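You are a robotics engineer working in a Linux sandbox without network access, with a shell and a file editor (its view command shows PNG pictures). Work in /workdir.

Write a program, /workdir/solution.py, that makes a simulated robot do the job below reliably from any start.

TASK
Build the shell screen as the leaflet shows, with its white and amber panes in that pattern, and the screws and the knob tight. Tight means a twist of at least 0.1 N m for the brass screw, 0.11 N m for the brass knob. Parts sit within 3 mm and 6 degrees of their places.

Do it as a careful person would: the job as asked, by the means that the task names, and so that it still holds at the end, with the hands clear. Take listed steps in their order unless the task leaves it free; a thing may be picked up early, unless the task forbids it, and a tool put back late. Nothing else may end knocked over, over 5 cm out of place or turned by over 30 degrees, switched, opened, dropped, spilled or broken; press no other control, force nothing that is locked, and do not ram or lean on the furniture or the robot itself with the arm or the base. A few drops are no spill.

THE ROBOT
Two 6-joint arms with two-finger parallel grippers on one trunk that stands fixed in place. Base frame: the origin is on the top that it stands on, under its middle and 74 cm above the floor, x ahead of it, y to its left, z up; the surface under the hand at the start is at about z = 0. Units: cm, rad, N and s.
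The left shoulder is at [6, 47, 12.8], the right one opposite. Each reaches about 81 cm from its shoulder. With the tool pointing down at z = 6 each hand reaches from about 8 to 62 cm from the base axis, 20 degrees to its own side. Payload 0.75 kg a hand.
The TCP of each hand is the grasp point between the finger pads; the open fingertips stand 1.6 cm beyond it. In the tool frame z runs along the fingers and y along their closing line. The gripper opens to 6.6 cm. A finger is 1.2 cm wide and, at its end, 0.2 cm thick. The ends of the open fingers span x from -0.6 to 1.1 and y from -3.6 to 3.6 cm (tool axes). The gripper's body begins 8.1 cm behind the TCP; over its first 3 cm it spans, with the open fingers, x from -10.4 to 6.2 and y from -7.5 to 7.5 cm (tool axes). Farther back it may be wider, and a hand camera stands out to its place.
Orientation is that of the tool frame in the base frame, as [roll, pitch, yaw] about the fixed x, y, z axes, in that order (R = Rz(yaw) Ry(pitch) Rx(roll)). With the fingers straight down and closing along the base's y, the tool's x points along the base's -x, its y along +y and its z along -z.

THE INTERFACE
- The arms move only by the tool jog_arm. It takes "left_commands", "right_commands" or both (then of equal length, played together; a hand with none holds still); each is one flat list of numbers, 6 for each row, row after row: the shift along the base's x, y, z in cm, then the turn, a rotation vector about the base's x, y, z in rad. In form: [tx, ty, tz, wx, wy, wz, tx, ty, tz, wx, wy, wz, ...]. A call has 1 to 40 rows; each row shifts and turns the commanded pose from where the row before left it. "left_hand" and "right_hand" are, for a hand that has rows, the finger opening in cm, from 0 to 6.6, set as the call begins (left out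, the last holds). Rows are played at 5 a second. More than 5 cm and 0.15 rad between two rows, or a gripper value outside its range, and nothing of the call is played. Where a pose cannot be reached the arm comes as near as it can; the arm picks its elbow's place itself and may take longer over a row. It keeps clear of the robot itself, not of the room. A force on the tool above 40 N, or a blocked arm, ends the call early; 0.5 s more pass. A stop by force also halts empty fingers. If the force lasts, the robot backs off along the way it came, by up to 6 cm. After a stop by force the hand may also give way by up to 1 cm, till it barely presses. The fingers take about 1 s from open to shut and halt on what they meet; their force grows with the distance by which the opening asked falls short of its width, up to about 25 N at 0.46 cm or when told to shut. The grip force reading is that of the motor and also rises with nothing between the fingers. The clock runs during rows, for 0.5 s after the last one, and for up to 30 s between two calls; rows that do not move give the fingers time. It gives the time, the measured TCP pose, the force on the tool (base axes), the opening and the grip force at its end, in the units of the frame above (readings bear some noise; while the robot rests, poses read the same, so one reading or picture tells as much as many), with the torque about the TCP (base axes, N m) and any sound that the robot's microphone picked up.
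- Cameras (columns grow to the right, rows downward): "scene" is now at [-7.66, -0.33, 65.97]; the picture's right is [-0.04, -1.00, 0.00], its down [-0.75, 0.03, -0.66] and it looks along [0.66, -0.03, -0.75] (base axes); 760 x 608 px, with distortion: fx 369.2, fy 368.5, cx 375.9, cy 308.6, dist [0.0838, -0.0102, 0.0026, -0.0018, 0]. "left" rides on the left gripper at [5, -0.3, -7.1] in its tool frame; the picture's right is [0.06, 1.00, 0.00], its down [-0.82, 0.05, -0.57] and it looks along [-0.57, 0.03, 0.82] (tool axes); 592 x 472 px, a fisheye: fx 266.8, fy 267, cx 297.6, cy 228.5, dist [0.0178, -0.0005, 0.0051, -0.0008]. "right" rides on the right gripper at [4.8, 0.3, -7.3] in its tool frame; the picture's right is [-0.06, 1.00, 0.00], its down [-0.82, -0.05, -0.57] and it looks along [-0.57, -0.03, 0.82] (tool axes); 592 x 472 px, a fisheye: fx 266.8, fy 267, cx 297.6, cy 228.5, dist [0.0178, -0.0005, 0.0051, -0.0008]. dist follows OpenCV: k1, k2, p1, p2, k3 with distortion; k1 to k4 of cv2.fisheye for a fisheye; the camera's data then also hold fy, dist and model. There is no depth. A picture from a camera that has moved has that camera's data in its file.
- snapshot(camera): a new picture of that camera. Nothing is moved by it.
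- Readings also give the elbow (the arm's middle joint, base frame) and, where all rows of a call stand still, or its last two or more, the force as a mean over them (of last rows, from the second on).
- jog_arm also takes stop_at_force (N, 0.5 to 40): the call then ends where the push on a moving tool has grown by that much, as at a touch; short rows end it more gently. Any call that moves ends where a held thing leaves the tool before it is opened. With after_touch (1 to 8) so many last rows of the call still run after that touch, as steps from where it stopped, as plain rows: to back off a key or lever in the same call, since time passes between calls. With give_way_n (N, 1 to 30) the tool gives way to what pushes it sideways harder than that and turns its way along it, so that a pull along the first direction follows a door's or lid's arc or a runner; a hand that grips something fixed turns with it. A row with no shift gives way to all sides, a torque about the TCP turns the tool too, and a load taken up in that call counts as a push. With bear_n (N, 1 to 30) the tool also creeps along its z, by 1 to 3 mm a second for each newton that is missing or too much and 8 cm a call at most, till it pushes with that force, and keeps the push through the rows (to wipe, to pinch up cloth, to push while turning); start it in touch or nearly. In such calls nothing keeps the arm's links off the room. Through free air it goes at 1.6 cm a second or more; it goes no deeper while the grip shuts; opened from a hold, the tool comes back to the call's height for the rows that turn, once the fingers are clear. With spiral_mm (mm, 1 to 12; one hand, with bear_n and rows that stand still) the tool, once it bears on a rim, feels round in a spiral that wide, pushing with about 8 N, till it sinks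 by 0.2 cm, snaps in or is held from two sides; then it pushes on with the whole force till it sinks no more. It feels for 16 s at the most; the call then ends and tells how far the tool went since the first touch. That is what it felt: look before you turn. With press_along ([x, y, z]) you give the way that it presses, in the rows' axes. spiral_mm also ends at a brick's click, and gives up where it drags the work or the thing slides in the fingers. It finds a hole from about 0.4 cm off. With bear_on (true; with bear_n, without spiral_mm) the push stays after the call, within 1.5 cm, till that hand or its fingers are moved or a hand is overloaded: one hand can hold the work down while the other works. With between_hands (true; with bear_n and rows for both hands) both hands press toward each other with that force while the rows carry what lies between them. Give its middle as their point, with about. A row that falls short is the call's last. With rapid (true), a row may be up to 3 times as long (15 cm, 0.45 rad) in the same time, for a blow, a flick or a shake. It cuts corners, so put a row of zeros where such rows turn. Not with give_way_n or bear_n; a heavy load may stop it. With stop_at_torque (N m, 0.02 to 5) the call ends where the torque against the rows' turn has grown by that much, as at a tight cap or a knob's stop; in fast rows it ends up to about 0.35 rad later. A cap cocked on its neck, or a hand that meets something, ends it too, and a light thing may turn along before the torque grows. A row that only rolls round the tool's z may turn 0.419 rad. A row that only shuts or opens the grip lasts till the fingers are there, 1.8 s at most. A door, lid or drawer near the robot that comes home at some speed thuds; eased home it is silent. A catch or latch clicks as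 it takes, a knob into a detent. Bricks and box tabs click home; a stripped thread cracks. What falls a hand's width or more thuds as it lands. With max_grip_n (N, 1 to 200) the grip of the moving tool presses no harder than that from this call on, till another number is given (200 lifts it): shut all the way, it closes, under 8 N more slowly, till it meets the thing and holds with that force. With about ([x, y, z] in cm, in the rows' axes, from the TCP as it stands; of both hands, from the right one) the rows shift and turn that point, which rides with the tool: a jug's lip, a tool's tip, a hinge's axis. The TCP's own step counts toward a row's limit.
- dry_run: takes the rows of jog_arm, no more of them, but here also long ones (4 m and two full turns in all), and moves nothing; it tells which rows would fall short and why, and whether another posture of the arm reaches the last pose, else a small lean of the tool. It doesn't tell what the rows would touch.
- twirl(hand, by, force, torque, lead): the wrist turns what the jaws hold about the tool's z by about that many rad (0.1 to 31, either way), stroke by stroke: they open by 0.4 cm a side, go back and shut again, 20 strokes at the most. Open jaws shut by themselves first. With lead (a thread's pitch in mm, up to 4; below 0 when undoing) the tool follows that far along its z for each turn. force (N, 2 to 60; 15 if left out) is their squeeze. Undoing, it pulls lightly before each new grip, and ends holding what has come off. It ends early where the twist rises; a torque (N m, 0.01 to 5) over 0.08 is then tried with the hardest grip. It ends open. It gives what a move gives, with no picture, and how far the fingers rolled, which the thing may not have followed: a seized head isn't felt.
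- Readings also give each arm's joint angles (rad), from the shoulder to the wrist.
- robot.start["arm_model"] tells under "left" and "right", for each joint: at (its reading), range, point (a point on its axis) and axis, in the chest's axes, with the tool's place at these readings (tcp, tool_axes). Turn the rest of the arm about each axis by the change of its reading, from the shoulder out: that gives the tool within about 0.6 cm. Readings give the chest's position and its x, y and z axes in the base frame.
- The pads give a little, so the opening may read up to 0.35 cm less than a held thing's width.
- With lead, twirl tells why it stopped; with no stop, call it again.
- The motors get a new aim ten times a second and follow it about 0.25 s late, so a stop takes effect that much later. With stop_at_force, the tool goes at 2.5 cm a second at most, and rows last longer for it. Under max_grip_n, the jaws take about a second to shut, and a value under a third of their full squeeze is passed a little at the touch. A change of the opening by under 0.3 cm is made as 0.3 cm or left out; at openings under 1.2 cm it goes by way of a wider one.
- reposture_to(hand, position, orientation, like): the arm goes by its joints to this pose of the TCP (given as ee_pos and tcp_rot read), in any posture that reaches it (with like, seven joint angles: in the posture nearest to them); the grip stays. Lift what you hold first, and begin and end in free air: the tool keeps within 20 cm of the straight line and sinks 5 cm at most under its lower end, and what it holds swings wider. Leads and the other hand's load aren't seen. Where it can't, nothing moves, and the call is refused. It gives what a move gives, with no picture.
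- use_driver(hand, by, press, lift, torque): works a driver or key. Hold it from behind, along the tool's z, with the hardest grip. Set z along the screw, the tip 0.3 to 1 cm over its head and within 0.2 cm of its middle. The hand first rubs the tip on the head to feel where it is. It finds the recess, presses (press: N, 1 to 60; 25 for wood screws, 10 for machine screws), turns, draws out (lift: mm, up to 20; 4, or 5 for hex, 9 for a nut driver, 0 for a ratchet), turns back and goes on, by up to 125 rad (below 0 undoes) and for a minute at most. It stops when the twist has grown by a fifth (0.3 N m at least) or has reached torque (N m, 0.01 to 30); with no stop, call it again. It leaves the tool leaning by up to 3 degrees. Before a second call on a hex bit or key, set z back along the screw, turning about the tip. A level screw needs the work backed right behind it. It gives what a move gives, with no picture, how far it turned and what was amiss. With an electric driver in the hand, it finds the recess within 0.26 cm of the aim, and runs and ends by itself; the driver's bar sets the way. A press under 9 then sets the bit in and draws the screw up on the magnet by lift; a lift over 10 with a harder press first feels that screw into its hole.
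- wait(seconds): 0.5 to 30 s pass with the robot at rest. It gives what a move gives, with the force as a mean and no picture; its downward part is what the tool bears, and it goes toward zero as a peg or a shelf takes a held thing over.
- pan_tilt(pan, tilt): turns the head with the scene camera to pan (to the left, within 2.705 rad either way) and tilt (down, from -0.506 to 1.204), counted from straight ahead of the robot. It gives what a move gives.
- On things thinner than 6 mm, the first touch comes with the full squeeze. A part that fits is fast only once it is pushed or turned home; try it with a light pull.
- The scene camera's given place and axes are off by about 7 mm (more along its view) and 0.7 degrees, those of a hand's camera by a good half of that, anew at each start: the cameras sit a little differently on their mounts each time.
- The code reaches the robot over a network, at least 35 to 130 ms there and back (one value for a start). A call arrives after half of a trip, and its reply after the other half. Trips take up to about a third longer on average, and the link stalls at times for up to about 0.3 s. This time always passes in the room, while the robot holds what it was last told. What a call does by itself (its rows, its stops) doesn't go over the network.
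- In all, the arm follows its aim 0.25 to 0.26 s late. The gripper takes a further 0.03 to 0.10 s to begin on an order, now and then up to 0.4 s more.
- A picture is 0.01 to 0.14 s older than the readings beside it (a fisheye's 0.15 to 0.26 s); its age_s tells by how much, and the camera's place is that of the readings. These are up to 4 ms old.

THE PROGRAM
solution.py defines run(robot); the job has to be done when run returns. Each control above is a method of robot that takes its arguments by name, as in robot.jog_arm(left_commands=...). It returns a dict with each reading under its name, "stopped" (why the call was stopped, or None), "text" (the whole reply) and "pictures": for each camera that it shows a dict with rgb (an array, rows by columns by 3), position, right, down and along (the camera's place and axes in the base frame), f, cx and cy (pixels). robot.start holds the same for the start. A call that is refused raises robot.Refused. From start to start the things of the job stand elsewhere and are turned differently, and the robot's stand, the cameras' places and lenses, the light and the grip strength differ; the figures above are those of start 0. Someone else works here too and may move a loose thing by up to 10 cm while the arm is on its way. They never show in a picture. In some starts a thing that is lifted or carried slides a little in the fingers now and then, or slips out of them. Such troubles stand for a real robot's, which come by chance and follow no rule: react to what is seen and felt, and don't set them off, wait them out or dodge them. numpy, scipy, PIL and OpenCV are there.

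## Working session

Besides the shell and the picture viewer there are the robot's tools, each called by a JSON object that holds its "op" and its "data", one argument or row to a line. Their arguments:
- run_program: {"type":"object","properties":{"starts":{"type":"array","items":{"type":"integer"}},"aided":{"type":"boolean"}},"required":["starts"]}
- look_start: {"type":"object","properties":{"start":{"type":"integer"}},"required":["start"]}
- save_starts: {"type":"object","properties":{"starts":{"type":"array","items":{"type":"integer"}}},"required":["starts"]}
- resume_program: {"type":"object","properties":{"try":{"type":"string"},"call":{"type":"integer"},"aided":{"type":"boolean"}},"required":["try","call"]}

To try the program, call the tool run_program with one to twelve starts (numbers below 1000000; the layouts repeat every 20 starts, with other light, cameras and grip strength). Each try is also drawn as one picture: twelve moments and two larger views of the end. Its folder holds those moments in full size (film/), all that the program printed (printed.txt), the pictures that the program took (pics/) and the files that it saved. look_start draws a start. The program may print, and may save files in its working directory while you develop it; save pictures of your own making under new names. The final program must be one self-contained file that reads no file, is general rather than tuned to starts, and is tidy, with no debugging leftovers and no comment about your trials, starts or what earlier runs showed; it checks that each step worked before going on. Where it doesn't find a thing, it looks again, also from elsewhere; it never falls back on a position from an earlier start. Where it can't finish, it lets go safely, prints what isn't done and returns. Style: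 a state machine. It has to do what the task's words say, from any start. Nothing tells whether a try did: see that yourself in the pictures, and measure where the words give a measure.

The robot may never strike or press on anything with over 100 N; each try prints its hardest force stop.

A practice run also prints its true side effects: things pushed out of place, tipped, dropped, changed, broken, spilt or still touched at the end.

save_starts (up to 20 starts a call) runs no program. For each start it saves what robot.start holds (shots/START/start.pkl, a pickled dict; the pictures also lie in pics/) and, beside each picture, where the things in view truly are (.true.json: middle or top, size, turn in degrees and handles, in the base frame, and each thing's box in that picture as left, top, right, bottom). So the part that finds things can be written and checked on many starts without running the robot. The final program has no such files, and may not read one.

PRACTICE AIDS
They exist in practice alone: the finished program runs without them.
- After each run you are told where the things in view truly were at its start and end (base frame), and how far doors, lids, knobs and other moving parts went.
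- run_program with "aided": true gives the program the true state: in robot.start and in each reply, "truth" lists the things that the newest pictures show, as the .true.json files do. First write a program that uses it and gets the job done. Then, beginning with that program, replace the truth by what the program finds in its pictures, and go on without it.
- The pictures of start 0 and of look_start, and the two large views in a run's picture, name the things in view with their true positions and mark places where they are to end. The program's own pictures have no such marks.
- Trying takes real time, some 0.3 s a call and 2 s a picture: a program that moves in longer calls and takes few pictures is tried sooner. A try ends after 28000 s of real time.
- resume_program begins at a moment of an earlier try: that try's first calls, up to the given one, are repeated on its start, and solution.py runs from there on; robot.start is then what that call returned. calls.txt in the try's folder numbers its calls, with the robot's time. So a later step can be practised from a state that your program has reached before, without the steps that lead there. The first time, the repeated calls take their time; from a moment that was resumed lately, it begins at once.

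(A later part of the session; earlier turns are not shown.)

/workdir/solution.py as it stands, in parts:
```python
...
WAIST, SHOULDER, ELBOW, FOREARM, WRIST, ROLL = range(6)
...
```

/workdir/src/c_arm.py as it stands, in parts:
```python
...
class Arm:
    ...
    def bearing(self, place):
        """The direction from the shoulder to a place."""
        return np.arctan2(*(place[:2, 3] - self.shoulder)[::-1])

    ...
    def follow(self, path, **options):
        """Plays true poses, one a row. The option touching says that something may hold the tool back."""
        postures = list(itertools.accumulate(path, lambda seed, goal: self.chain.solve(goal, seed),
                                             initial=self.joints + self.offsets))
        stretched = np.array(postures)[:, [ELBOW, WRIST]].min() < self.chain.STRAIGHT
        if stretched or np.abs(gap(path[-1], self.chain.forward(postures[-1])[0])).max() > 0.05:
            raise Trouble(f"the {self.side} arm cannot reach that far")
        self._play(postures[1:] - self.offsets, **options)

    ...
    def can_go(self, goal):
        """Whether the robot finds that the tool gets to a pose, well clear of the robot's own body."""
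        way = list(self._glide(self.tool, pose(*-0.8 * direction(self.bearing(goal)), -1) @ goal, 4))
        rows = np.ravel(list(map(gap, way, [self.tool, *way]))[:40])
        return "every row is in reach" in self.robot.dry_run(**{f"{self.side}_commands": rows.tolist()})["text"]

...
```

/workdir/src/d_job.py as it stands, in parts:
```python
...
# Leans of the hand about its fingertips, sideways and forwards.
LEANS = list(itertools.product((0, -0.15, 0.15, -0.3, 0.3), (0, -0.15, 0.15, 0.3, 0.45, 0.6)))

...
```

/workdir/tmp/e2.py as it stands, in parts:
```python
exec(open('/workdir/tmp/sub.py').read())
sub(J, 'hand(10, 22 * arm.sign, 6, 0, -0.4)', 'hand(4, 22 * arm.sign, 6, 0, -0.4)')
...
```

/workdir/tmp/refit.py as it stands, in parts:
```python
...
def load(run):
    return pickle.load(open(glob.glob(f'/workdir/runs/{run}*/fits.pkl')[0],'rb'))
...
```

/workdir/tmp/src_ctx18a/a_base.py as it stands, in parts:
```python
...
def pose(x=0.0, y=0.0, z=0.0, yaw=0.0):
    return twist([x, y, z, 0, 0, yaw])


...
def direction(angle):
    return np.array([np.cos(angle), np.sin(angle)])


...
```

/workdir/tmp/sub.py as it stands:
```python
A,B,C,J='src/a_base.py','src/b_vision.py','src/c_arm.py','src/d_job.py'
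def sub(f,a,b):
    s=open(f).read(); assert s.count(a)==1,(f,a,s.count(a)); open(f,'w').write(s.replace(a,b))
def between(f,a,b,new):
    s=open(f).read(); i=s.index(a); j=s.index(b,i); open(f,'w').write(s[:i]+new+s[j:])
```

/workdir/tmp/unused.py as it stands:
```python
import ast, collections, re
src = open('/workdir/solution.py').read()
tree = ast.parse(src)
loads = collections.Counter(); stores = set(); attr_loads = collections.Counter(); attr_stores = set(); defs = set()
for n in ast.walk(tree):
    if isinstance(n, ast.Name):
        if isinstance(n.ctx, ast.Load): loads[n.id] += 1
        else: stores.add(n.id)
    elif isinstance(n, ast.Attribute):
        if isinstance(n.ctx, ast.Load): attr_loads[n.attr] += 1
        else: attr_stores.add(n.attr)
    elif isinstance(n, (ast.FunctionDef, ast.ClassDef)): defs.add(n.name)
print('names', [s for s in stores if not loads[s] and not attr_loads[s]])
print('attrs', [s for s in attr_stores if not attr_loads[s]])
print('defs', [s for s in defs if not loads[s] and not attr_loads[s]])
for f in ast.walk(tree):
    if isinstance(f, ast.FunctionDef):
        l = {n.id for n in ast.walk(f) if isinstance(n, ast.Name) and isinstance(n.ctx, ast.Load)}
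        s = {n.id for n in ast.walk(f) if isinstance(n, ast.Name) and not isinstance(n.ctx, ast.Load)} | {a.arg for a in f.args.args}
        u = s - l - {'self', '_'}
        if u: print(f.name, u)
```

```bash
cd /workdir
python3 - <<'E'
exec(open('/workdir/tmp/sub.py').read())
sub(C,"np.array(postures)[:, [ELBOW, WRIST]].min()","np.array(postures)[1:, [ELBOW, WRIST]].min()")
import json,glob
t=json.load(open(glob.glob('/workdir/shots/0/pics/*scene.true.json')[0]))
t=t if isinstance(t,list) else t.get('things',t)
print([x for x in t if 'pane' in x['name']][0])
E
./build.py -f && python3 tmp/unused.py; awk 'length>120' solution.py; python3 -m pyflakes solution.py 2>&1 | head; wc -l solution.py; ./build.py -r 053_start9 694 -x x14.py -u 9
```

```text
{'name': 'white pane', 'centre': [24.2, 33.4, 3.4], 'size': [6.0, 0.2, 6.0], 'yaw': -100.0, 'tilt': 0, 'foot_top_z': [0.4, 6.4], 'box': [160, 397, 203, 415]}
names ['_', 'FOREARM']
attrs []
defs ['__init__', 'drag', 'check', 'search', 'hand_over', 'give_up', 'grasp', 'tighten', 'stow', 'stand_up', 'finish', 'recover', 'park', 'calibrate', 'fasten', 'find']
python3.13: No module named pyflakes
1978 solution.py
resume at search earlier 675 radial
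```

{"op": "resume_program", "data": {
  "try": "053_start9",
  "call": 694,
  "aided": true
}}

```text
start 9: the program ran to its end; ended at 1687 s after 127 calls; force stops 0; side effects: none; picture: runs/058_start9/film.png
truly, at the start (base frame, cm): screen frame middle [37.0, -6.8, 8.4], turned 56.0 degrees; white pane middle [22.3, 25.8, 3.4], turned -90.0 degrees; amber pane middle [34.3, 25.8, 3.4], turned -90.0 degrees; white pane middle [26.3, 25.8, 3.4], turned -90.0 degrees; amber pane middle [38.3, 25.7, 3.4], turned -90.0 degrees; white pane middle [30.3, 25.8, 3.4], turned -90.0 degrees; amber pane middle [42.3, 25.7, 3.4], turned -90.0 degrees; grooved post middle [26.3, 14.8, 8.3], turned -90.0 degrees; grooved post middle [38.3, 14.7, 8.3], turned -90.0 degrees; cross bar middle [34.9, -34.9, 1.2], turned -88.0 degrees; cross bar middle [30.1, -34.7, 1.2], turned -97.0 degrees; cross bar middle [25.3, -34.6, 1.2], turned -90.0 degrees; top rail middle [33.1, -28.0, 1.9], turned -2.0 degrees; brass screw middle [42.3, -41.3, 1.4], turned -92.0 degrees; brass screw middle [42.2, -44.8, 1.4], turned -92.0 degrees; brass knob middle [41.9, -35.0, 1.8], turned -92.0 degrees
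truly, at the end (base frame, cm): screen frame middle [24.9, 3.0, 8.4], turned 4.0 degrees; amber pane middle [18.3, 2.6, 13.6], turned 4.0 degrees; white pane middle [26.6, 26.0, 3.4], turned -90.0 degrees; amber pane middle [6.2, 32.9, 0.1], turned -109.0 degrees; amber pane middle [24.8, 3.1, 6.0], turned 4.0 degrees; grooved post middle [21.5, 2.8, 8.9], turned -176.0 degrees; grooved post middle [28.2, 3.3, 8.9], turned -176.0 degrees; cross bar middle [24.9, 3.1, 9.8], turned -176.0 degrees; cross bar middle [18.2, 2.6, 9.8], turned -176.0 degrees; top rail middle [33.1, -28.0, 1.9], turned -2.0 degrees; brass screw middle [42.3, -41.3, 1.4], turned -92.0 degrees; brass screw middle [42.2, -44.8, 1.4], turned -92.0 degrees; brass knob middle [41.9, -35.0, 1.8], turned -92.0 degrees; stubby screwdriver middle [29.2, -42.7, 2.1], turned -2.0 degrees; rail tray middle [32.9, -36.0, 0.7], turned -92.0 degrees; pane rack middle [32.6, 21.4, 1.2], turned -90.0 degrees
0,0.1,3.5) moved [0.02 0.00 0.03|0.0 0.1 0.0] sd [0.02 0.01 0.02|0.0 0.1 0.1]
   #811 fit 33 score 0.85 at (24.23,2.91,-0.00|0.0,0.0,3.5) moved [-0.01 0.01 -0.01|-0.0 0.0 0.0] sd [0.01 0.02 0.02|0.1 0.1 0.1]
   #810 fit 1 score 0.89 at (17.49,2.44,17.13|0.0,-0.2,3.6) moved [0.05 0.01 0.08|-0.1 -0.2 -0.0] sd [0.05 0.03 0.05|0.3 0.4 0.2]
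   #811 fit 1 score 0.97 at (17.45,2.43,17.05|-0.1,-0.1,3.6) moved [-0.04 -0.01 -0.09|-0.1 0.0 0.0] sd [0.03 0.04 0.03|0.3 0.3 0.3]
   #811 find_held held (-0.37,-0.01,-5.95|-0.0,-0.2,0.1) 
   #811 sight_both foot -0.08 -0.06 0.24 rot [-0.08 -0.16  0.12] held [ 0.37 -0.01  5.95] 
   #812 aim [0 0] calls 5 foot -0.05 0.01 0.38 rot [-0.38 -0.06  0.2 ] held [ 0.37 -0.01  5.95] 
   #813 dip 1.08 (17.91,2.37,22.06|1.2,0.4,3.5) F [-2.2, 8.5, -7.1]
   #814 fit 33 score 0.90 at (24.19,2.98,0.02|0.1,0.1,3.5) moved [-0.05 0.08 0.02|0.1 0.1 -0.0] sd [0.01 0.01 0.02|0.0 0.1 0.1]
   #815 fit 33 score 0.86 at (24.25,2.91,-0.00|0.0,0.0,3.4) moved [0.01 -0.02 -0.01|-0.0 -0.0 -0.0] sd [0.01 0.02 0.02|0.1 0.1 0.1]
   #814 fit 1 score 0.91 at (17.57,2.42,16.15|1.1,-0.1,3.6) moved [0.07 0.00 0.07|-0.0 -0.3 0.0] sd [0.13 0.04 0.08|0.4 1.0 0.2]
   #815 fit 1 score 0.88 at (17.52,2.41,16.14|1.1,0.2,3.6) moved [-0.05 -0.01 -0.01|-0.0 0.4 -0.0] sd [0.04 0.05 0.03|0.4 0.5 0.3]
   #815 find_held held (-0.35,-0.01,-5.89|-0.0,-0.1,0.1) 
   #815 sight_both foot -0.01 -0.10 -0.66 rot [1.06 0.22 0.14] held [ 0.35 -0.01  5.89] 
   #816 left -> (17.88,2.54,15.85|0.1,0.2,3.3) err [0.01 -0.06 0.67|-0.9 -0.3 -0.2] F [-1.1, 1.5, 4.8] w 0.16 T
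   #817 grip (1.75,) w 1.76 force 0.1
   #818 left -> (17.92,2.46,21.00|-0.8,-0.1,3.3) err [0.02 0.03 0.01|0.2 0.2 0.2] F [-0.8, 1.9, -1.4] w 1.76 
== #818 t=1677 CHECK step 8 amber pane frame (24.24,2.93,0.01|0.0,0.0,3.4)
   #819 left -> (22.00,31.00,26.00|0.0,-0.0,-34.4) err [0.06 0.07 -0.09|0.1 -0.6 0.1] F [0.6, -2.7, 1.5] w 1.76 
   #820 fit 33 score 0.80 at (24.25,2.92,0.03|0.1,0.1,3.5) moved [0.01 -0.01 0.03|0.0 0.1 0.0] sd [0.01 0.02 0.02|0.1 0.1 0.1]
   #820 fit 1 score 0.75 at (17.55,2.48,10.58|0.1,0.2,3.5) moved [0.00 0.00 0.02|0.0 0.2 -0.0] sd [0.10 0.05 0.04|0.5 0.9 0.6]
   #821 right -> (22.00,-31.00,26.00|0.0,-0.0,34.4) err [0.08 -0.07 -0.18|0.0 0.1 0.1] F [0.6, -1.7, -3.2] w 6.59 
Not done: fit the white pane, fit the amber pane, fit the top rail, fit the screw, fit the screw, tighten a screw with the screwdriver, tighten a screw with the screwdriver, put back the screwdriver, fit the knob
calls 821 real 300
```

```bash
cd /workdir; grep -c " dry " runs/058_start9/printed.txt; grep -nE "^==|^[A-Z_]+:|DROPPED|APPROACH|heard|bear_down|LOCATE" runs/058_start9/printed.txt | cut -c1-180 | head -30; grep " dry " runs/058_start9/printed.txt | tail -3
```

```text
42
1:== #694 t=1494 SEARCH step 8 amber pane frame (24.08,2.79,0.00|0.0,0.0,3.6)
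8:   #701 locate LOCATE spot [ 5.5 32.5  1. ] lie 0 1.59 (5.97,33.08,0.10|1.8,-1.1,-19.0) truth [([34.5, 25.9, 3.4], -90.0, 4), ([6.2, 32.9, 0.1], -109.0, 90), ([24.8, 3.0, 6.0], 4
12:   #701 locate LOCATE spot [ 5.5 32.5  1. ] lie 1 1.47 (5.01,30.25,0.16|-88.0,-0.7,-19.0) truth [([34.5, 25.9, 3.4], -90.0, 4), ([6.2, 32.9, 0.1], -109.0, 90), ([24.8, 3.0, 6.0]
75:   #763 approach APPROACH ways 1 on_frame False -> False (5.97,33.08,0.10|1.8,-1.1,-19.0) lean [0.00 0.00 0.00|0.0 0.0 0.0]
82:   #769 locate LOCATE spot [39.  25.5  1. ] lie 0 0.90 (35.82,25.86,4.02|-1.3,-43.2,-179.6) truth [([34.5, 25.9, 3.4], -90.0, 4), ([6.2, 32.9, 0.1], -109.0, 90), ([24.0, -2.8, 6
86:   #769 locate LOCATE spot [39.  25.5  1. ] lie 1 1.14 (34.07,25.91,0.54|3.0,-0.8,89.2) truth [([34.5, 25.9, 3.4], -90.0, 4), ([6.2, 32.9, 0.1], -109.0, 90), ([24.0, -2.8, 6.0],
89:   #771 approach APPROACH ways 1 on_frame False -> True (34.07,25.91,0.54|0.0,0.0,-90.8) lean [0.00 0.00 0.00|0.0 0.0 0.0]
95:   #774 approach APPROACH ways 1 on_frame False -> True (34.01,25.77,0.58|0.0,0.0,-90.7) lean [0.00 0.00 0.00|0.0 0.0 0.0]
96:== #774 t=1584 GRASP step 8 amber pane frame (23.14,-2.95,0.00|0.0,-0.0,-16.1)
105:== #781 t=1595 PARK step 8 amber pane frame (23.14,-2.95,0.00|0.0,-0.0,-16.1)
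128:== #803 t=1652 CARRY step 8 amber pane frame (23.98,2.88,-0.01|0.0,-0.0,3.5)
137:== #807 t=1660 INSERT step 8 amber pane frame (24.21,2.91,-0.00|0.0,-0.0,3.5)
156:== #818 t=1677 CHECK step 8 amber pane frame (24.24,2.93,0.01|0.0,0.0,3.4)
   #763 dry left hand would fall short: row 20, 21, 22, 23, 24, 25, 26, 27 (row 20: the arm would meet
   #770 dry every row is in reach
   #773 dry every row is in reach
```

```bash
cd /workdir && python3 - <<'E'
exec(open('/workdir/tmp/sub.py').read())
sub(C,"pose(*-0.8 * direction(self.bearing(goal)), -1) @ goal","pose(*-0.4 * direction(self.bearing(goal)), -0.7) @ goal")
sub(J,"(0, -0.15, 0.15, 0.3, 0.45, 0.6)","(0, -0.15, 0.15, -0.3, 0.3, 0.45, 0.6)")
E
./build.py -r 053_start9 694 -x x14.py -u 9
```

```text
resume at search earlier 675 radial
```

{"op": "resume_program", "data": {
  "try": "053_start9",
  "call": 694,
  "aided": true
}}

```text
start 9: the program ran to its end; ended at 1973 s after 625 calls; force stops 1, the hardest at 50 N; side effects: none; picture: runs/059_start9/film.png
truly, at the start (base frame, cm): screen frame middle [37.0, -6.8, 8.4], turned 56.0 degrees; white pane middle [22.3, 25.8, 3.4], turned -90.0 degrees; amber pane middle [34.3, 25.8, 3.4], turned -90.0 degrees; white pane middle [26.3, 25.8, 3.4], turned -90.0 degrees; amber pane middle [38.3, 25.7, 3.4], turned -90.0 degrees; white pane middle [30.3, 25.8, 3.4], turned -90.0 degrees; amber pane middle [42.3, 25.7, 3.4], turned -90.0 degrees; grooved post middle [26.3, 14.8, 8.3], turned -90.0 degrees; grooved post middle [38.3, 14.7, 8.3], turned -90.0 degrees; cross bar middle [34.9, -34.9, 1.2], turned -88.0 degrees; cross bar middle [30.1, -34.7, 1.2], turned -97.0 degrees; cross bar middle [25.3, -34.6, 1.2], turned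 -90.0 degrees; top rail middle [33.1, -28.0, 1.9], turned -2.0 degrees; brass screw middle [42.3, -41.3, 1.4], turned -92.0 degrees; brass screw middle [42.2, -44.8, 1.4], turned -92.0 degrees; brass knob middle [41.9, -35.0, 1.8], turned -92.0 degrees
truly, at the end (base frame, cm): screen frame middle [23.9, -2.9, 8.4], turned -15.0 degrees; white pane middle [17.5, -1.1, 6.0], turned -107.0 degrees; amber pane middle [34.5, 25.9, 3.4], turned -90.0 degrees; white pane middle [26.5, 25.9, 3.4], turned -90.0 degrees; amber pane middle [5.5, 33.0, 0.1], turned -112.0 degrees; grooved post middle [20.7, -2.0, 8.9], turned 164.0 degrees; grooved post middle [27.1, -3.8, 8.9], turned 165.0 degrees; cross bar middle [30.4, -4.7, 9.8], turned 164.0 degrees; cross bar middle [23.9, -2.9, 9.8], turned 165.0 degrees; cross bar middle [17.5, -1.1, 9.8], turned 165.0 degrees; top rail middle [33.1, -28.0, 1.9], turned -2.0 degrees; brass screw middle [42.2, -44.8, 1.4], turned -92.0 degrees; brass knob middle [41.9, -35.0, 1.8], turned -92.0 degrees; stubby screwdriver middle [29.2, -42.7, 2.1], turned -2.0 degrees; pane rack middle [32.4, 21.4, 1.2], turned -90.0 degrees; rail tray middle [32.9, -36.0, 0.7], turned -92.0 degrees
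 23, 24, 25, 26, 27, 28
   #1301 dry left hand would fall short: row 3 (row 3: the arm would meet the robot's body; short by 1.
   #1302 dry left hand would fall short: row 4, 5 (row 4: the arm would meet the robot's body; short by
   #1303 dry left hand would fall short: row 11, 12, 13, 14, 15 (row 11: the arm would meet the robot's
   #1304 dry left hand would fall short: row 11, 12, 13, 14, 15 (row 11: the arm would meet the robot's
   #1305 dry left hand would fall short: row 7, 8, 9, 10, 11, 12, 13, 14, 15 (row 7: the arm would meet
   #1306 dry left hand would fall short: row 7, 8, 9, 10, 11, 12, 13, 14, 15 (row 7: the arm would meet
   #1307 dry left hand would fall short: row 14, 15, 16, 17, 18, 19, 20, 21, 22, 23, 24, 25, 26, 27, 28
   #1308 dry left hand would fall short: row 14, 15, 16, 17, 18, 19, 20, 21, 22, 23, 24, 25, 26, 27, 28
   #1309 dry every row is in reach
   #1310 left -> (4.42,30.90,8.09|-0.2,16.9,-112.3) err [0.04 -0.19 -0.03|-0.2 -0.1 0.3] F [0.3, -1.2, 0.1] w 6.59 
   #1310 approach APPROACH ways 1 on_frame False -> True (5.19,32.85,0.24|-0.2,-0.3,-112.2) lean [-0.01 0.00 0.04|0.0 17.2 0.0]
== #1310 t=1948 GRASP step 8 amber pane frame (23.10,-3.08,-0.00|0.0,0.0,-15.8)
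   #1311 left -> (4.74,31.71,5.22|-0.2,16.9,-112.3) err [-0.03 -0.14 0.06|0.1 0.1 -0.3] F [0.8, 1.5, 1.7] w 6.59 
   #1312 fit 1 score 1.00 at (5.19,32.87,0.21|-0.1,-0.3,-112.2) moved [-0.02 -0.01 -0.03|0.0 -0.0 -0.0] sd [0.01 0.01 0.02|0.4 0.4 0.2]
   #1313 left -> (4.97,32.33,3.08|-0.1,16.9,-112.3) err [0.01 -0.13 -0.02|0.3 -0.1 -0.1] F [-1.0, -1.6, -1.6] w 6.59 
   #1314 left -> (5.06,32.54,2.32|-0.1,16.9,-112.3) err [0.00 -0.09 -0.05|0.1 0.1 0.1] F [-0.3, -3.8, 0.9] w 6.59 
   #1316 bear_down (5.06,32.54,2.32|-0.1,16.9,-112.3) .. (5.06,32.54,2.32|-0.1,16.9,-112.3) at (5.07,32.33,1.89|0.0,16.4,-112.4) w 0.0 F [0.5, -0.1, 8.9]
GRASP: the fingers missed the amber pane
== #1316 t=1963 GIVE_UP step 8 amber pane frame (23.10,-3.08,-0.00|0.0,0.0,-15.8)
   #1317 grip (1.5,) w 1.48 force 0.0
   #1318 grip (6.6,) w 6.47 force 0.0
   #1319 left -> (22.00,31.00,26.00|0.0,-0.0,-34.4) err [0.04 0.57 -0.26|-0.1 0.8 0.1] F [-0.3, 0.9, -3.3] w 1.48 
== #1319 t=1973 FINISH step 8 amber pane frame (23.10,-3.08,-0.00|0.0,0.0,-15.8)
Not done: fit the amber pane, fit the white pane, fit the amber pane, fit the top rail, fit the screw, fit the screw, tighten a screw with the screwdriver, tighten a screw with the screwdriver, put back the screwdriver, fit the knob
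calls 1319 real 577
```

```bash
cd /workdir; grep -c " dry " runs/059_start9/printed.txt; grep -nE "^==|^[A-Z_]+:|DROPPED|APPROACH|heard|bear_down" runs/059_start9/printed.txt | cut -c1-200 | head -30
```

```text
436
1:== #694 t=1494 SEARCH step 8 amber pane frame (24.08,2.79,0.00|0.0,0.0,3.6)
64:   #752 approach APPROACH ways 1 on_frame False -> True (5.97,33.08,0.10|1.1,1.8,-109.0) lean [-0.01 0.00 0.04|0.0 17.2 0.0]
95:   #780 approach APPROACH ways 1 on_frame False -> True (5.81,32.83,0.21|0.7,-0.3,-109.3) lean [-0.01 0.00 0.04|0.0 17.2 0.0]
96:== #780 t=1575 GRASP step 8 amber pane frame (23.06,-3.00,0.01|-0.0,-0.0,-16.0)
102:   #787 bear_down (5.66,32.52,2.34|0.6,16.8,-109.1) .. (5.66,32.52,2.34|0.6,16.8,-109.1) at (5.61,32.43,1.90|0.4,16.4,-109.1) w 0.0 F [-0.2, -0.9, 8.0]
103:GRASP: the fingers missed the amber pane
104:== #787 t=1590 RECOVER step 8 amber pane frame (23.06,-3.00,0.01|-0.0,-0.0,-16.0)
108:== #791 t=1600 SEARCH step 8 amber pane frame (23.11,-3.08,-0.00|0.0,0.0,-15.8)
149:   #827 approach APPROACH ways 2 on_frame False -> True (5.85,33.23,0.08|0.7,1.7,-109.2) lean [-0.01 0.00 0.04|0.0 17.2 0.0]
182:   #857 approach APPROACH ways 1 on_frame False -> True (5.65,32.93,0.25|-0.3,0.0,-109.5) lean [-0.01 0.00 0.04|0.0 17.2 0.0]
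183:== #857 t=1627 GRASP step 8 amber pane frame (23.11,-3.08,-0.00|0.0,0.0,-15.8)
189:   #864 bear_down (5.52,32.60,2.34|-0.2,17.2,-109.6) .. (5.52,32.60,2.34|-0.2,17.2,-109.6) at (5.46,32.38,1.88|-0.1,16.8,-109.8) w 0.0 F [-0.3, -1.3, 8.8]
190:GRASP: the fingers missed the amber pane
191:== #864 t=1643 RECOVER step 8 amber pane frame (23.11,-3.08,-0.00|0.0,0.0,-15.8)
195:== #868 t=1653 SEARCH step 8 amber pane frame (23.10,-3.08,-0.00|0.0,0.0,-15.8)
236:   #904 approach APPROACH ways 1 on_frame False -> True (5.80,33.24,0.04|0.6,1.8,-108.8) lean [-0.01 0.00 0.04|0.0 17.2 0.0]
269:   #934 approach APPROACH ways 1 on_frame False -> True (5.66,32.94,0.23|0.1,0.1,-109.0) lean [-0.01 0.00 0.04|0.0 17.2 0.0]
270:== #934 t=1680 GRASP step 8 amber pane frame (23.10,-3.08,-0.00|0.0,0.0,-15.8)
275:   #940 bear_down (5.48,32.62,2.34|0.1,17.2,-109.1) .. (5.48,32.62,2.34|0.1,17.2,-109.1) at (5.44,32.42,1.88|0.2,16.5,-109.0) w 0.0 F [-0.6, -0.4, 6.8]
276:GRASP: the fingers missed the amber pane
277:== #940 t=1694 RECOVER step 8 amber pane frame (23.10,-3.08,-0.00|0.0,0.0,-15.8)
281:== #944 t=1704 SEARCH step 8 amber pane frame (23.11,-3.09,-0.00|0.0,0.0,-15.8)
322:   #980 approach APPROACH ways 2 on_frame False -> True (5.63,33.20,-0.00|0.2,1.9,-110.3) lean [-0.01 0.00 0.04|0.0 17.2 0.0]
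353:   #1008 approach APPROACH ways 1 on_frame False -> True (5.44,32.90,0.22|0.1,-0.2,-110.6) lean [-0.01 0.00 0.04|0.0 17.2 0.0]
354:== #1008 t=1732 GRASP step 8 amber pane frame (23.11,-3.09,-0.00|0.0,0.0,-15.8)
360:   #1015 bear_down (5.30,32.59,2.34|0.1,16.9,-110.5) .. (5.30,32.59,2.34|0.1,16.9,-110.5) at (5.20,32.36,1.91|-0.1,16.7,-110.4) w 0.0 F [-0.2, 0.2, 8.2]
361:GRASP: the fingers missed the amber pane
362:== #1015 t=1748 RECOVER step 8 amber pane frame (23.11,-3.09,-0.00|0.0,0.0,-15.8)
366:== #1019 t=1758 SEARCH step 8 amber pane frame (23.11,-3.09,-0.00|0.0,0.0,-15.7)
407:   #1055 approach APPROACH ways 2 on_frame False -> True (5.58,33.18,0.02|0.5,1.8,-110.6) lean [-0.01 0.00 0.04|0.0 17.2 0.0]
```

```bash
cd /workdir; wc -l src/*.py; grep -n "bear_down\|touch_down" src/*.py; sed -n 1,400p src/c_arm.py
```

```text
   235 src/a_base.py
   333 src/b_vision.py
   354 src/c_arm.py
  1052 src/d_job.py
    85 src/dev.py
    25 src/t_search.py
    24 src/t_tow.py
    38 src/x1.py
    21 src/x10.py
    17 src/x11.py
    14 src/x12.py
    65 src/x13.py
    39 src/x14.py
    62 src/x2.py
    55 src/x3.py
    27 src/x4.py
    96 src/x5.py
     4 src/x6.py
    14 src/x7.py
    14 src/x8.py
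    40 src/x9.py
  2614 total
src/c_arm.py:221:    def bear_down(self, force, way, **options):
src/d_job.py:637:        arm.bear_down(4, way)
src/d_job.py:697:            arm.bear_down(2, [goal] * 8, width=0, max_grip_n=LIGHT_GRIP if kind.thickness > 5 else FULL_GRIP)
src/dev.py:72:_after(Arm, 'bear_down', lambda s, a, kw, r, n: f"{H(a[1][0])} .. {H(a[1][-1])} at {H(s.tool)} w {s.width} F {s.robot.last[s.side + '_ft_force']}")
# ---------------------------------------------------------------------------------------------
# Arms
# ---------------------------------------------------------------------------------------------

JOINTS = [0, 1, 3, 4, 5, 6]
WAIST, SHOULDER, ELBOW, FOREARM, WRIST, ROLL = range(6)
WIDE_OPEN = 6.6
FULL_GRIP = 200
ROLL_RANGE = 2.85


class Kinematics:
    """An arm's chain of joints, from the model that the robot gives."""

    STRAIGHT = 0.24
    LEAST_BEND = 0.36

    def __init__(self, model, chest):
        self.rest = np.array(model["at"])[JOINTS]
        self.limits = np.array(model["range"])[JOINTS] + [0.08, -0.08]
        self.limits[[ELBOW, WRIST], 0] = self.LEAST_BEND
        self.points = np.array(model["point"])[JOINTS] + chest
        axes = np.array(model["axis"])[JOINTS]
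        self.axes = axes / np.linalg.norm(axes, axis=1, keepdims=True)
        self.tool = pose(*np.add(model["tcp"], chest))
        self.tool[:3, :3] = Rotation.from_matrix(np.transpose(model["tool_axes"])).as_matrix()

    def forward(self, joints):
        """The tool's pose, and the joints' twists in base axes as columns."""
        chain, twists = np.eye(4), []
        turns = Rotation.from_rotvec(self.axes * (joints - self.rest)[:, None]).as_matrix()
        for point, axis, turn in zip(self.points, self.axes, turns):
            link = np.eye(4)
            link[:3, :3], link[:3, 3] = turn, point - turn @ point
            twists.append(np.r_[carry(chain, point), chain[:3, :3] @ axis])
            chain = chain @ link
        points, axes = np.hsplit(np.array(twists), 2)
        return chain @ self.tool, np.c_[np.cross(points, axes), axes].T

    def solve(self, goal, seed):
        """The joint angles near a seed that come closest to a pose."""
        joints, weights = np.array(seed, float), np.array([1, 1, 1, 20, 20, 20])
        for _ in range(40):
            tool, twists = self.forward(joints)
            miss = gap(goal, tool) * weights
            if np.abs(miss).max() < 1e-3:
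                break
            jacobian = adjoint(pose(*-tool[:3, 3])) @ twists * weights[:, None]
            step = np.linalg.solve(jacobian.T @ jacobian + 0.05 * np.eye(6), jacobian.T @ miss)
            joints += step * min(1, 0.3 / np.abs(step).max())
        return joints

    def reaches(self, goal):
        joints = wrap(self.solve(goal, self.rest))
        within = np.all((joints > self.limits[:, 0]) & (joints < self.limits[:, 1]))
        return within and np.abs(gap(goal, self.forward(joints)[0])).max() < 0.02


class Arm:
    """Moves one arm to true poses. It allows for the joints' offsets, sag and friction."""

    SLACK = np.array([0.6, 1.5, 1.5, 1, 1, 2]) * 1e-3
    LEARNING = 0.4

    def __init__(self, robot, side):
        start = robot.start
        self.robot, self.side = robot, side
        self.sign = 1 if side == "left" else -1
        self.shoulder = np.array([6, 47 * self.sign])
        self.chain = Kinematics(start["arm_model"][side], start["chest position"])
        self._read(start)
        self.guess_aim()
        self.offsets = np.zeros(6)
        self.mount = self.given_mount = inverse(self.tool) @ camera_pose(start["pictures"][side])

    def _read(self, reply):
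        read = pose(*reply[f"{self.side}_ee_pos"])
        read[:3, :3] = Rotation.from_euler("xyz", reply[f"{self.side}_tcp_rot"]).as_matrix()
        self.joints = self.chain.solve(read, np.array(reply[f"{self.side}_joint angles"])[JOINTS])
        self.width = reply[f"{self.side}_gripper_width"]

    def guess_aim(self):
        """Takes the arm to be commanded to stay where it is. The next move tells how true that was."""
        self.aim = self.chain.forward(self.joints - self._sag_and_friction(self.joints)[0])[0]
        self.learning = 1

    @property
    def tool(self):
        """Where the tool truly is."""
        return self.chain.forward(self.joints + self.offsets)[0]

    def bearing(self, place):
        """The direction from the shoulder to a place."""
        return np.arctan2(*(place[:2, 3] - self.shoulder)[::-1])

    def leaning(self, goal, point=(0, 0, 0)):
        """A pose, leant outwards about a point of the tool as far as it takes to come within reach."""
        pivot = pose(*carry(goal, point), self.bearing(goal))
        leant = (pivot @ twist([0, 0, 0, 0, -lean, 0]) @ inverse(pivot) @ goal for lean in np.arange(0, 0.3, 0.015))
        return next(filter(self.chain.reaches, leant), goal)

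    def _jog(self, aims, width=None, **options):
        """Plays aims, one a row. Tells why the robot stopped early, if it did."""
        rows = list(map(gap, aims, [self.aim, *aims]))
        if width is not None:
            options[f"{self.side}_hand"] = float(width)
        reply = self.robot.jog_arm(**{f"{self.side}_commands": np.ravel(rows).tolist()}, **options)
        self._read(reply)
        self.aim = aims[-1]
        short = "out of reach" in reply["text"]
        if reply["stopped"] or short:
            self.guess_aim()
        if short:
            raise Trouble(f"the {self.side} arm fell short")
        return reply["stopped"]

    def _sag_and_friction(self, joints):
        """How far each joint hangs from its aim in a posture, and how far it trails when it moves."""
        lever = np.linalg.norm(self.chain.forward(joints)[0][:2, 3] - self.shoulder)
        return np.array([[0, 0.5 * lever, 12, 0, 0, 0], [2.2, 5 + 0.29 * lever, 5.2, 1.8, 3.7, 2.6]]) * 1e-3

    def _play(self, postures, width=None, touching=False):
        """Plays joint readings, one a row. At the end the lead is taken off, or the joints would creep on."""
        resting, joints, ways, aims = self.chain.solve(self.aim, self.joints), self.joints, np.zeros(6), []
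        for posture in postures:
            moving = np.abs(posture - joints) > self.SLACK
            ways = np.where(moving, np.sign(posture - joints), ways)
            joints = np.where(moving, posture, joints)
            sag, friction = self._sag_and_friction(joints)
            resting = np.where(ways == 0, resting, joints - sag)
            aims.append(resting + ways * friction)
        aims += [aims[-1]] * (3 if width is None else max(3, 5 - len(aims))) + [resting]
        aims = [self.aim] + [self.chain.forward(aim)[0] for aim in aims]
        rows = []
        for start, row in zip(aims, map(gap, aims[1:], aims)):
            parts = int(max(np.linalg.norm(row[:3]) / 4.8, np.linalg.norm(row[3:]) / 0.145)) + 1
            rows += [nudged(start, row * (part + 1) / parts) for part in range(parts)]
        for first in range(0, len(rows), 40):
            if why := self._jog(rows[first:first + 40], width):
                raise Trouble(f"the {self.side} arm was stopped: {why}")
        if not touching:
            self.aim = self.chain.forward(resting - self.learning * (joints - self.joints) * (ways != 0))[0]
            self.learning = self.LEARNING

    def follow(self, path, **options):
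        """Plays true poses, one a row. The option touching says that something may hold the tool back."""
        postures = list(itertools.accumulate(path, lambda seed, goal: self.chain.solve(goal, seed),
                                             initial=self.joints + self.offsets))
        stretched = np.array(postures)[1:, [ELBOW, WRIST]].min() < self.chain.STRAIGHT
        if stretched or np.abs(gap(path[-1], self.chain.forward(postures[-1])[0])).max() > 0.05:
            raise Trouble(f"the {self.side} arm cannot reach that far")
        self._play(postures[1:] - self.offsets, **options)

    def bend_elbow(self):
        """Gets the arm out of a full stretch, from which a straight way may not lead back. The tool rises a little."""
        if self.joints[ELBOW] < self.chain.LEAST_BEND:
            joints = self.joints + (0.6 - self.joints[ELBOW]) * np.array([0, -0.8, 1, 0, -0.3, 0])
            goal = self.chain.forward(joints)[0]
            self._read(self.robot.reposture_to(
                hand=self.side, position=goal[:3, 3].tolist(), like=np.insert(joints, 2, 0).tolist(),
                orientation=Rotation.from_matrix(goal[:3, :3]).as_euler("xyz").tolist()))
            self.guess_aim()

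    def _slopes(self, point):
        """Where a point of the tool is, and how each joint moves it."""
        tool, twists = self.chain.forward(self.joints + self.offsets)
        here = carry(tool, point)
        return here, (adjoint(pose(*-here)) @ twists)[:3]

    def line_up(self, point, target, height, tolerance=0.06):
        """Brings a point of the tool so high over a target that the shoulder alone lets it down there.

        The elbow, which sticks and slips the most, stays still.
        """
        for _ in range(8):
            here, slopes = self._slopes(point)
            change = np.zeros(6)
            change[[WAIST, SHOULDER, WRIST]] = np.linalg.solve(slopes[:, [WAIST, SHOULDER, WRIST]], target - here)
            change[SHOULDER] += height / slopes[2, SHOULDER]
            change *= np.linalg.norm(slopes * change, axis=0) > np.array([1, 4, 0, 0, 1, 0]) * tolerance
            if not change.any():
                break
            self._play([self.joints + change])

    def dip(self, depth):
        """Lets the tool down, or up, by the shoulder alone."""
        change = np.eye(6)[SHOULDER] * -depth / self._slopes((0, 0, 0))[1][2, SHOULDER]
        self._play([self.joints + share * change for share in np.linspace(0.25, 1, 4)], touching=depth > 0)

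    def _glide(self, start, goal, step):
        """Poses on the straight way to a goal, with a soft start and end. The wrist never winds up."""
        first, last = (np.r_[end[:3, 3], untwist(pose(yaw=-self.bearing(end)) @ end @ DOWNWARD)[3:]]
                       for end in (start, goal))
        turn = max(np.linalg.norm((last - first)[3:]), np.linalg.norm(gap(goal, start)[3:]))
        count = int(np.ceil(1.25 * max(np.linalg.norm((last - first)[:3]) / step, turn / 0.13) + 0.01))
        speeds = np.minimum(np.minimum(np.arange(1, count + 1), np.arange(count, 0, -1)), 1 + count / 5)
        for six in first + np.outer(np.cumsum(speeds) / speeds.sum(), last - first):
            yield pose(*six[:3], self.bearing(twist(six))) @ twist([0, 0, 0, *six[3:]]) @ DOWNWARD

    def move(self, *goals, step=3.0, **options):
        legs = zip((self.tool, *goals), goals)
        self.follow([target for start, goal in legs for target in self._glide(start, goal, step)], **options)

    def settle(self, goal, point=(0, 0, 0), sideways=0.08, upward=0.3):
        """Nudges the tool until a point of it is this near to its place in the goal."""
        for _ in range(5):
            miss = carry(goal, point) - carry(self.tool, point)
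            turn = np.linalg.norm(gap(goal, self.tool)[3:])
            if np.hypot(*miss[:2]) < sideways and abs(miss[2]) < upward and turn < 0.02:
                return
            self.move(goal, step=0.6)
        if (carry(self.tool, point) - carry(goal, point))[2] > upward + 0.2:
            raise Trouble(f"something is under the {self.side} hand")

    def can_go(self, goal):
        """Whether the robot finds that the tool gets to a pose, well clear of the robot's own body."""
        way = list(self._glide(self.tool, pose(*-0.4 * direction(self.bearing(goal)), -0.7) @ goal, 4))
        rows = np.ravel(list(map(gap, way, [self.tool, *way]))[:40])
        return "every row is in reach" in self.robot.dry_run(**{f"{self.side}_commands": rows.tolist()})["text"]

    def bear_down(self, force, way, **options):
        """Goes down till it pushes with a force, and keeps that push along a way, whatever its height."""
        aims = [nudged(self.aim, gap(each, way[0])) for each in way]
        for rows, more in ((aims[:1] * 15, {}), (aims, options)):
            if why := self._jog(rows, bear_n=force, press_along=[0, 0, -1], **more):
                raise Trouble(f"the {self.side} arm was stopped: {why}")
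        self.guess_aim()

    def grip(self, width, force=FULL_GRIP):
        self._jog([self.aim] * 7, width, max_grip_n=force)

    def roll(self, to, step, point=(0, 0, 0), **options):
        """Rolls the wrist to a clockwise angle, about a point of the tool. Tells whether a twist stopped it."""
        turn = to + self.sign * self.joints[ROLL]
        angles = np.linspace(0, turn, min(40, int(abs(turn) / step) + 1) + 1)
        aims = [self.aim @ pose(*point, angle) @ inverse(pose(*point)) for angle in angles[1:]]
        why = self._jog((aims + aims[-1:] * 3)[:40], **options)
        if why and "torque" not in why and "left the tool" not in why:
            raise Trouble(f"the {self.side} arm was stopped: {why}")
        return bool(why) and "torque" in why

    def snapshot(self):
        picture = self.robot.snapshot(camera=self.side)["pictures"][self.side]
        self.joints = self.chain.solve(camera_pose(picture) @ inverse(self.given_mount), self.joints)
        return View(picture, self.tool @ self.mount)

    def hide_fingers(self, view):
        for hull in FINGER_HULLS:
            for side in (1, -1):
                view.hide(carry(self.tool, (hull + [0, self.width / 2, 0]) * [1, side, 1]))

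    def look(self):
        """A view from the hand, without its own fingers."""
        view = self.snapshot()
        self.hide_fingers(view)
        return view

    def fit_fingers(self, covariance):
        """Corrects the camera's place on the hand by the fingers' outline. Gives the doubt that is left."""
        view, tool = self.snapshot(), self.tool
        corners = [(FINGER_OUTLINE + [0, self.width / 2, 0]) * [1, side, 1] for side in (1, -1)]
        strewn = [(a + share * (b - a), side * (b - a) / np.linalg.norm(b - a))
                  for side, finger in zip((1, -1), corners)
                  for a, b, count in zip(finger, finger[1:], (14, 20, 10, 50))
                  for share in np.linspace(0.06, 0.94, count)]
        points, tangents = map(np.array, zip(*strewn))
        edges = Outline(points, tangents, view.across(tool, points, tangents)[1],
                        np.tile([BLACK, NOTHING], (len(points), 1)), np.zeros((len(points), 2)),
                        np.ones(len(points), bool))
        rough = align_colours(view, list(silhouettes(view, edges, [BLACK])), tool, covariance)
        found = align_edges(view, edges, rough, tool, covariance)
        if found.score < 0.6:
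            raise Trouble(f"the {self.side} camera does not make out its fingers")
        self.mount = inverse(found.pose) @ view.camera
        return found.covariance


class Calibration:
    """A Kalman filter over the arms' joint offsets, the three cameras' mounts and the frame's pose."""

    BLOCKS = {"left": 0, "right": 12, "scene": 24, "frame": 30}
    JOINT_ERRORS = np.array([0.025, 0.015, 0.02, 0.055, 0.04, 0.04])

    def __init__(self, robot, arms):
        self.robot, self.arms = robot, arms
        for arm in arms.values():
            arm.offsets, arm.mount = np.zeros(6), arm.given_mount
        self.head = camera_pose(robot.start["pictures"]["scene"])
        self.frame = np.eye(4)
        arm_doubt = spread(*self.JOINT_ERRORS, *np.zeros(6))
        self.doubt = block_diag(arm_doubt, arm_doubt, spread(0.5, 0.5, 0.8, 0.012, 0.012, 0.012), np.zeros((6, 6)))

    def _block(self, name, skip=0):
        return slice(self.BLOCKS[name] + skip, self.BLOCKS[name] + skip + 6)

    def _reset(self, block, covariance):
        self.doubt[block, :] = self.doubt[:, block] = 0
        self.doubt[block, block] = covariance

    def set_mount(self, arm, covariance):
        """Takes over the doubt that the fit of an arm's fingers has left."""
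        to_camera = adjoint(inverse(arm.mount))
        self._reset(self._block(arm.side, 6), to_camera @ covariance @ to_camera.T)

    def set_frame(self, place, shift, turn):
        """The frame stands flat on the table, within about this shift and turn of a place."""
        self.frame = pose(*place[:2, 3], 0, heading(place))
        self._reset(self._block("frame"), spread(shift, shift, 0.02, 0.001, 0.001, turn))

    def loosen_frame(self, shift, turn):
        """The frame may have been nudged by about this much."""
        self.doubt[self._block("frame"), self._block("frame")] += spread(shift, shift, 0, 0, 0, turn)

    def turn_frame_round(self):
        """Swaps the names of the frame's two like ends."""
        self.frame = self.frame @ HALF_TURN
        swap = block_diag(np.eye(self.BLOCKS["frame"]), adjoint(HALF_TURN))
        self.doubt = swap @ self.doubt @ swap.T

    def overview(self):
        return View(self.robot.snapshot(camera="scene")["pictures"]["scene"], self.head)

    def sight_frame(self, view, shape, arm=None, others=(), least_score=0.6):
        """Fits the frame in a view of the head or of an arm. A good fit corrects everything."""
        effects = np.zeros((6, len(self.doubt)))
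        if arm is None:
            effects[:, self._block("scene")] = adjoint(view.camera)
        else:
            joints = self._block(arm.side)
            self.doubt[joints, joints] += spread(*0.025 * self.JOINT_ERRORS)
            effects[:, joints] = arm.chain.forward(arm.joints + arm.offsets)[1]
            effects[:, self._block(arm.side, 6)] = adjoint(view.camera)
        effects = -adjoint(inverse(self.frame)) @ effects
        effects[:, self._block("frame")] = np.eye(6)
        prior = effects @ self.doubt @ effects.T + spread(0.01, 0.01, 0.01, 0.0005, 0.0005, 0.0005)
        found = fit(view, shape, self.frame, prior, others)
        if found.score < least_score:
            return False
        gain = self.doubt @ effects.T @ np.linalg.inv(prior)
        self.doubt -= gain @ (prior - found.covariance) @ gain.T
        seen = inverse(view.camera) @ found.pose
        for _ in range(3):
            self._correct(gain @ untwist(inverse(self.frame) @ view.camera @ seen))
            view.camera = self.head if arm is None else arm.tool @ arm.mount
        return True

    def _correct(self, change):
        """Applies a change. The filter is linear, so a large one leaves some doubt behind."""
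        for arm in self.arms.values():
            arm.offsets = arm.offsets + change[self._block(arm.side)]
            arm.mount = arm.mount @ twist(change[self._block(arm.side, 6)])
        self.head = self.head @ twist(change[self._block("scene")])
        self.frame = self.frame @ twist(change[self._block("frame")])
        self.doubt += spread(*0.08 * change)
```

```bash
cd /workdir; grep -n "def touch_down" -A22 tmp/src_ctx18a/c_arm.py; grep -n "touch_down" -B8 -A8 tmp/src_ctx18a/d_job.py
```

```text
215:    def touch_down(self, way=None):
216-        """Goes on in short steps, along the fingers or a given way, till something holds the tool back or for 1 cm."""
217-        way = self.tool[:3, 2] if way is None else np.array(way)
218-        for goal in [pose(*depth * way) @ self.tool for depth in (0.25, 0.5, 0.75, 1)]:
219-            self.move(goal, step=0.3, touching=True)
220-            if gap(goal, self.tool)[:3] @ way > 0.17:
221-                break
222-
223-    def grip(self, width, force=FULL_GRIP):
224-        self._jog([self.aim] * 7, width, max_grip_n=force)
225-
226-    def roll(self, to, step, point=(0, 0, 0), **options):
227-        """Rolls the wrist to a clockwise angle, about a point of the tool. Tells whether a twist stopped it."""
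228-        turn = to + self.sign * self.joints[ROLL]
229-        angles = np.linspace(0, turn, min(40, int(abs(turn) / step) + 1) + 1)
230-        aims = [self.aim @ pose(*point, angle) @ inverse(pose(*point)) for angle in angles[1:]]
231-        why = self._jog((aims + aims[-1:] * 3)[:40], **options)
232-        if why and "torque" not in why and "left the tool" not in why:
233-            raise Trouble(f"the {self.side} arm was stopped: {why}")
234-        return bool(why) and "torque" in why
235-
236-    def snapshot(self):
237-        picture = self.robot.snapshot(camera=self.side)["pictures"][self.side]
623-        out = edges[:, 1] * arm.sign
624-        x, y, z = edges[out >= min(1.2, np.median(out))].mean(0)
625-        y, z = max(y * arm.sign, 1.2), z + min(self.kind.stand.footprint[:3]) / 2
626-        slanting = twist([0, 0, 0, -0.7 * arm.sign, 0, 0]) @ DOWNWARD @ inverse(FINGER_END)
627-        start, outward = frame @ pose(x, y * arm.sign, z + 0.6) @ slanting, frame[:3, 1] * arm.sign
628-        self.travel(arm, raised(pose(*3 * outward) @ start, 4), width=0)
629-        arm.move(raised(start, 1), start, step=1)
630-        for _ in range(int(max(2, (8.5 - y) / 1.5))):
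631:            arm.touch_down((0, 0, -1))
632-            pressed = raised(arm.tool, -0.35)
633-            arm.move(pressed, pose(*1.5 * outward) @ pressed, step=0.5, touching=True)
634-        arm.move(raised(arm.tool, 4), step=1)
635-        raise Trouble(f"the {self.kind.name} lay where the hand has no room")
636-
637-    # ----- Taking a part
638-
639-    def slip_doubt(self):
--
685-        arm.move(self.over_place(3), width=self.opening(2 - self.setbacks % 2))
686-        if not self.sight_place(0.2, 0.08):
687-            raise Trouble(f"the {kind.name} is gone")
688-        goal = self.over_place()
689-        arm.move(goal @ pose(z=-0.8), step=1)
690-        arm.move(goal, step=0.6)
691-        arm.settle(goal, sideways=0.1, upward=0.15)
692-        if kind.toppled:
693:            arm.touch_down()
694-        miss = untwist(inverse(self.facing(self.place) @ kind.grip @ FINGER_END) @ arm.tool @ FINGER_END)
695-        arm.grip(0, LIGHT_GRIP if kind.thickness > 5 else FULL_GRIP)
696-        if not grips(arm, kind):
697-            raise Trouble(f"the fingers missed the {kind.name}")
698-        tool = kind.grip @ FINGER_END @ twist(miss * [1, 0, 1, 0, 1, 0]) @ inverse(FINGER_END)
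699-        self.held = inverse(tool) @ kind.lying
700-        self.stage = State.CARRY
701-        if self.step.kind is SCREWDRIVER:
```

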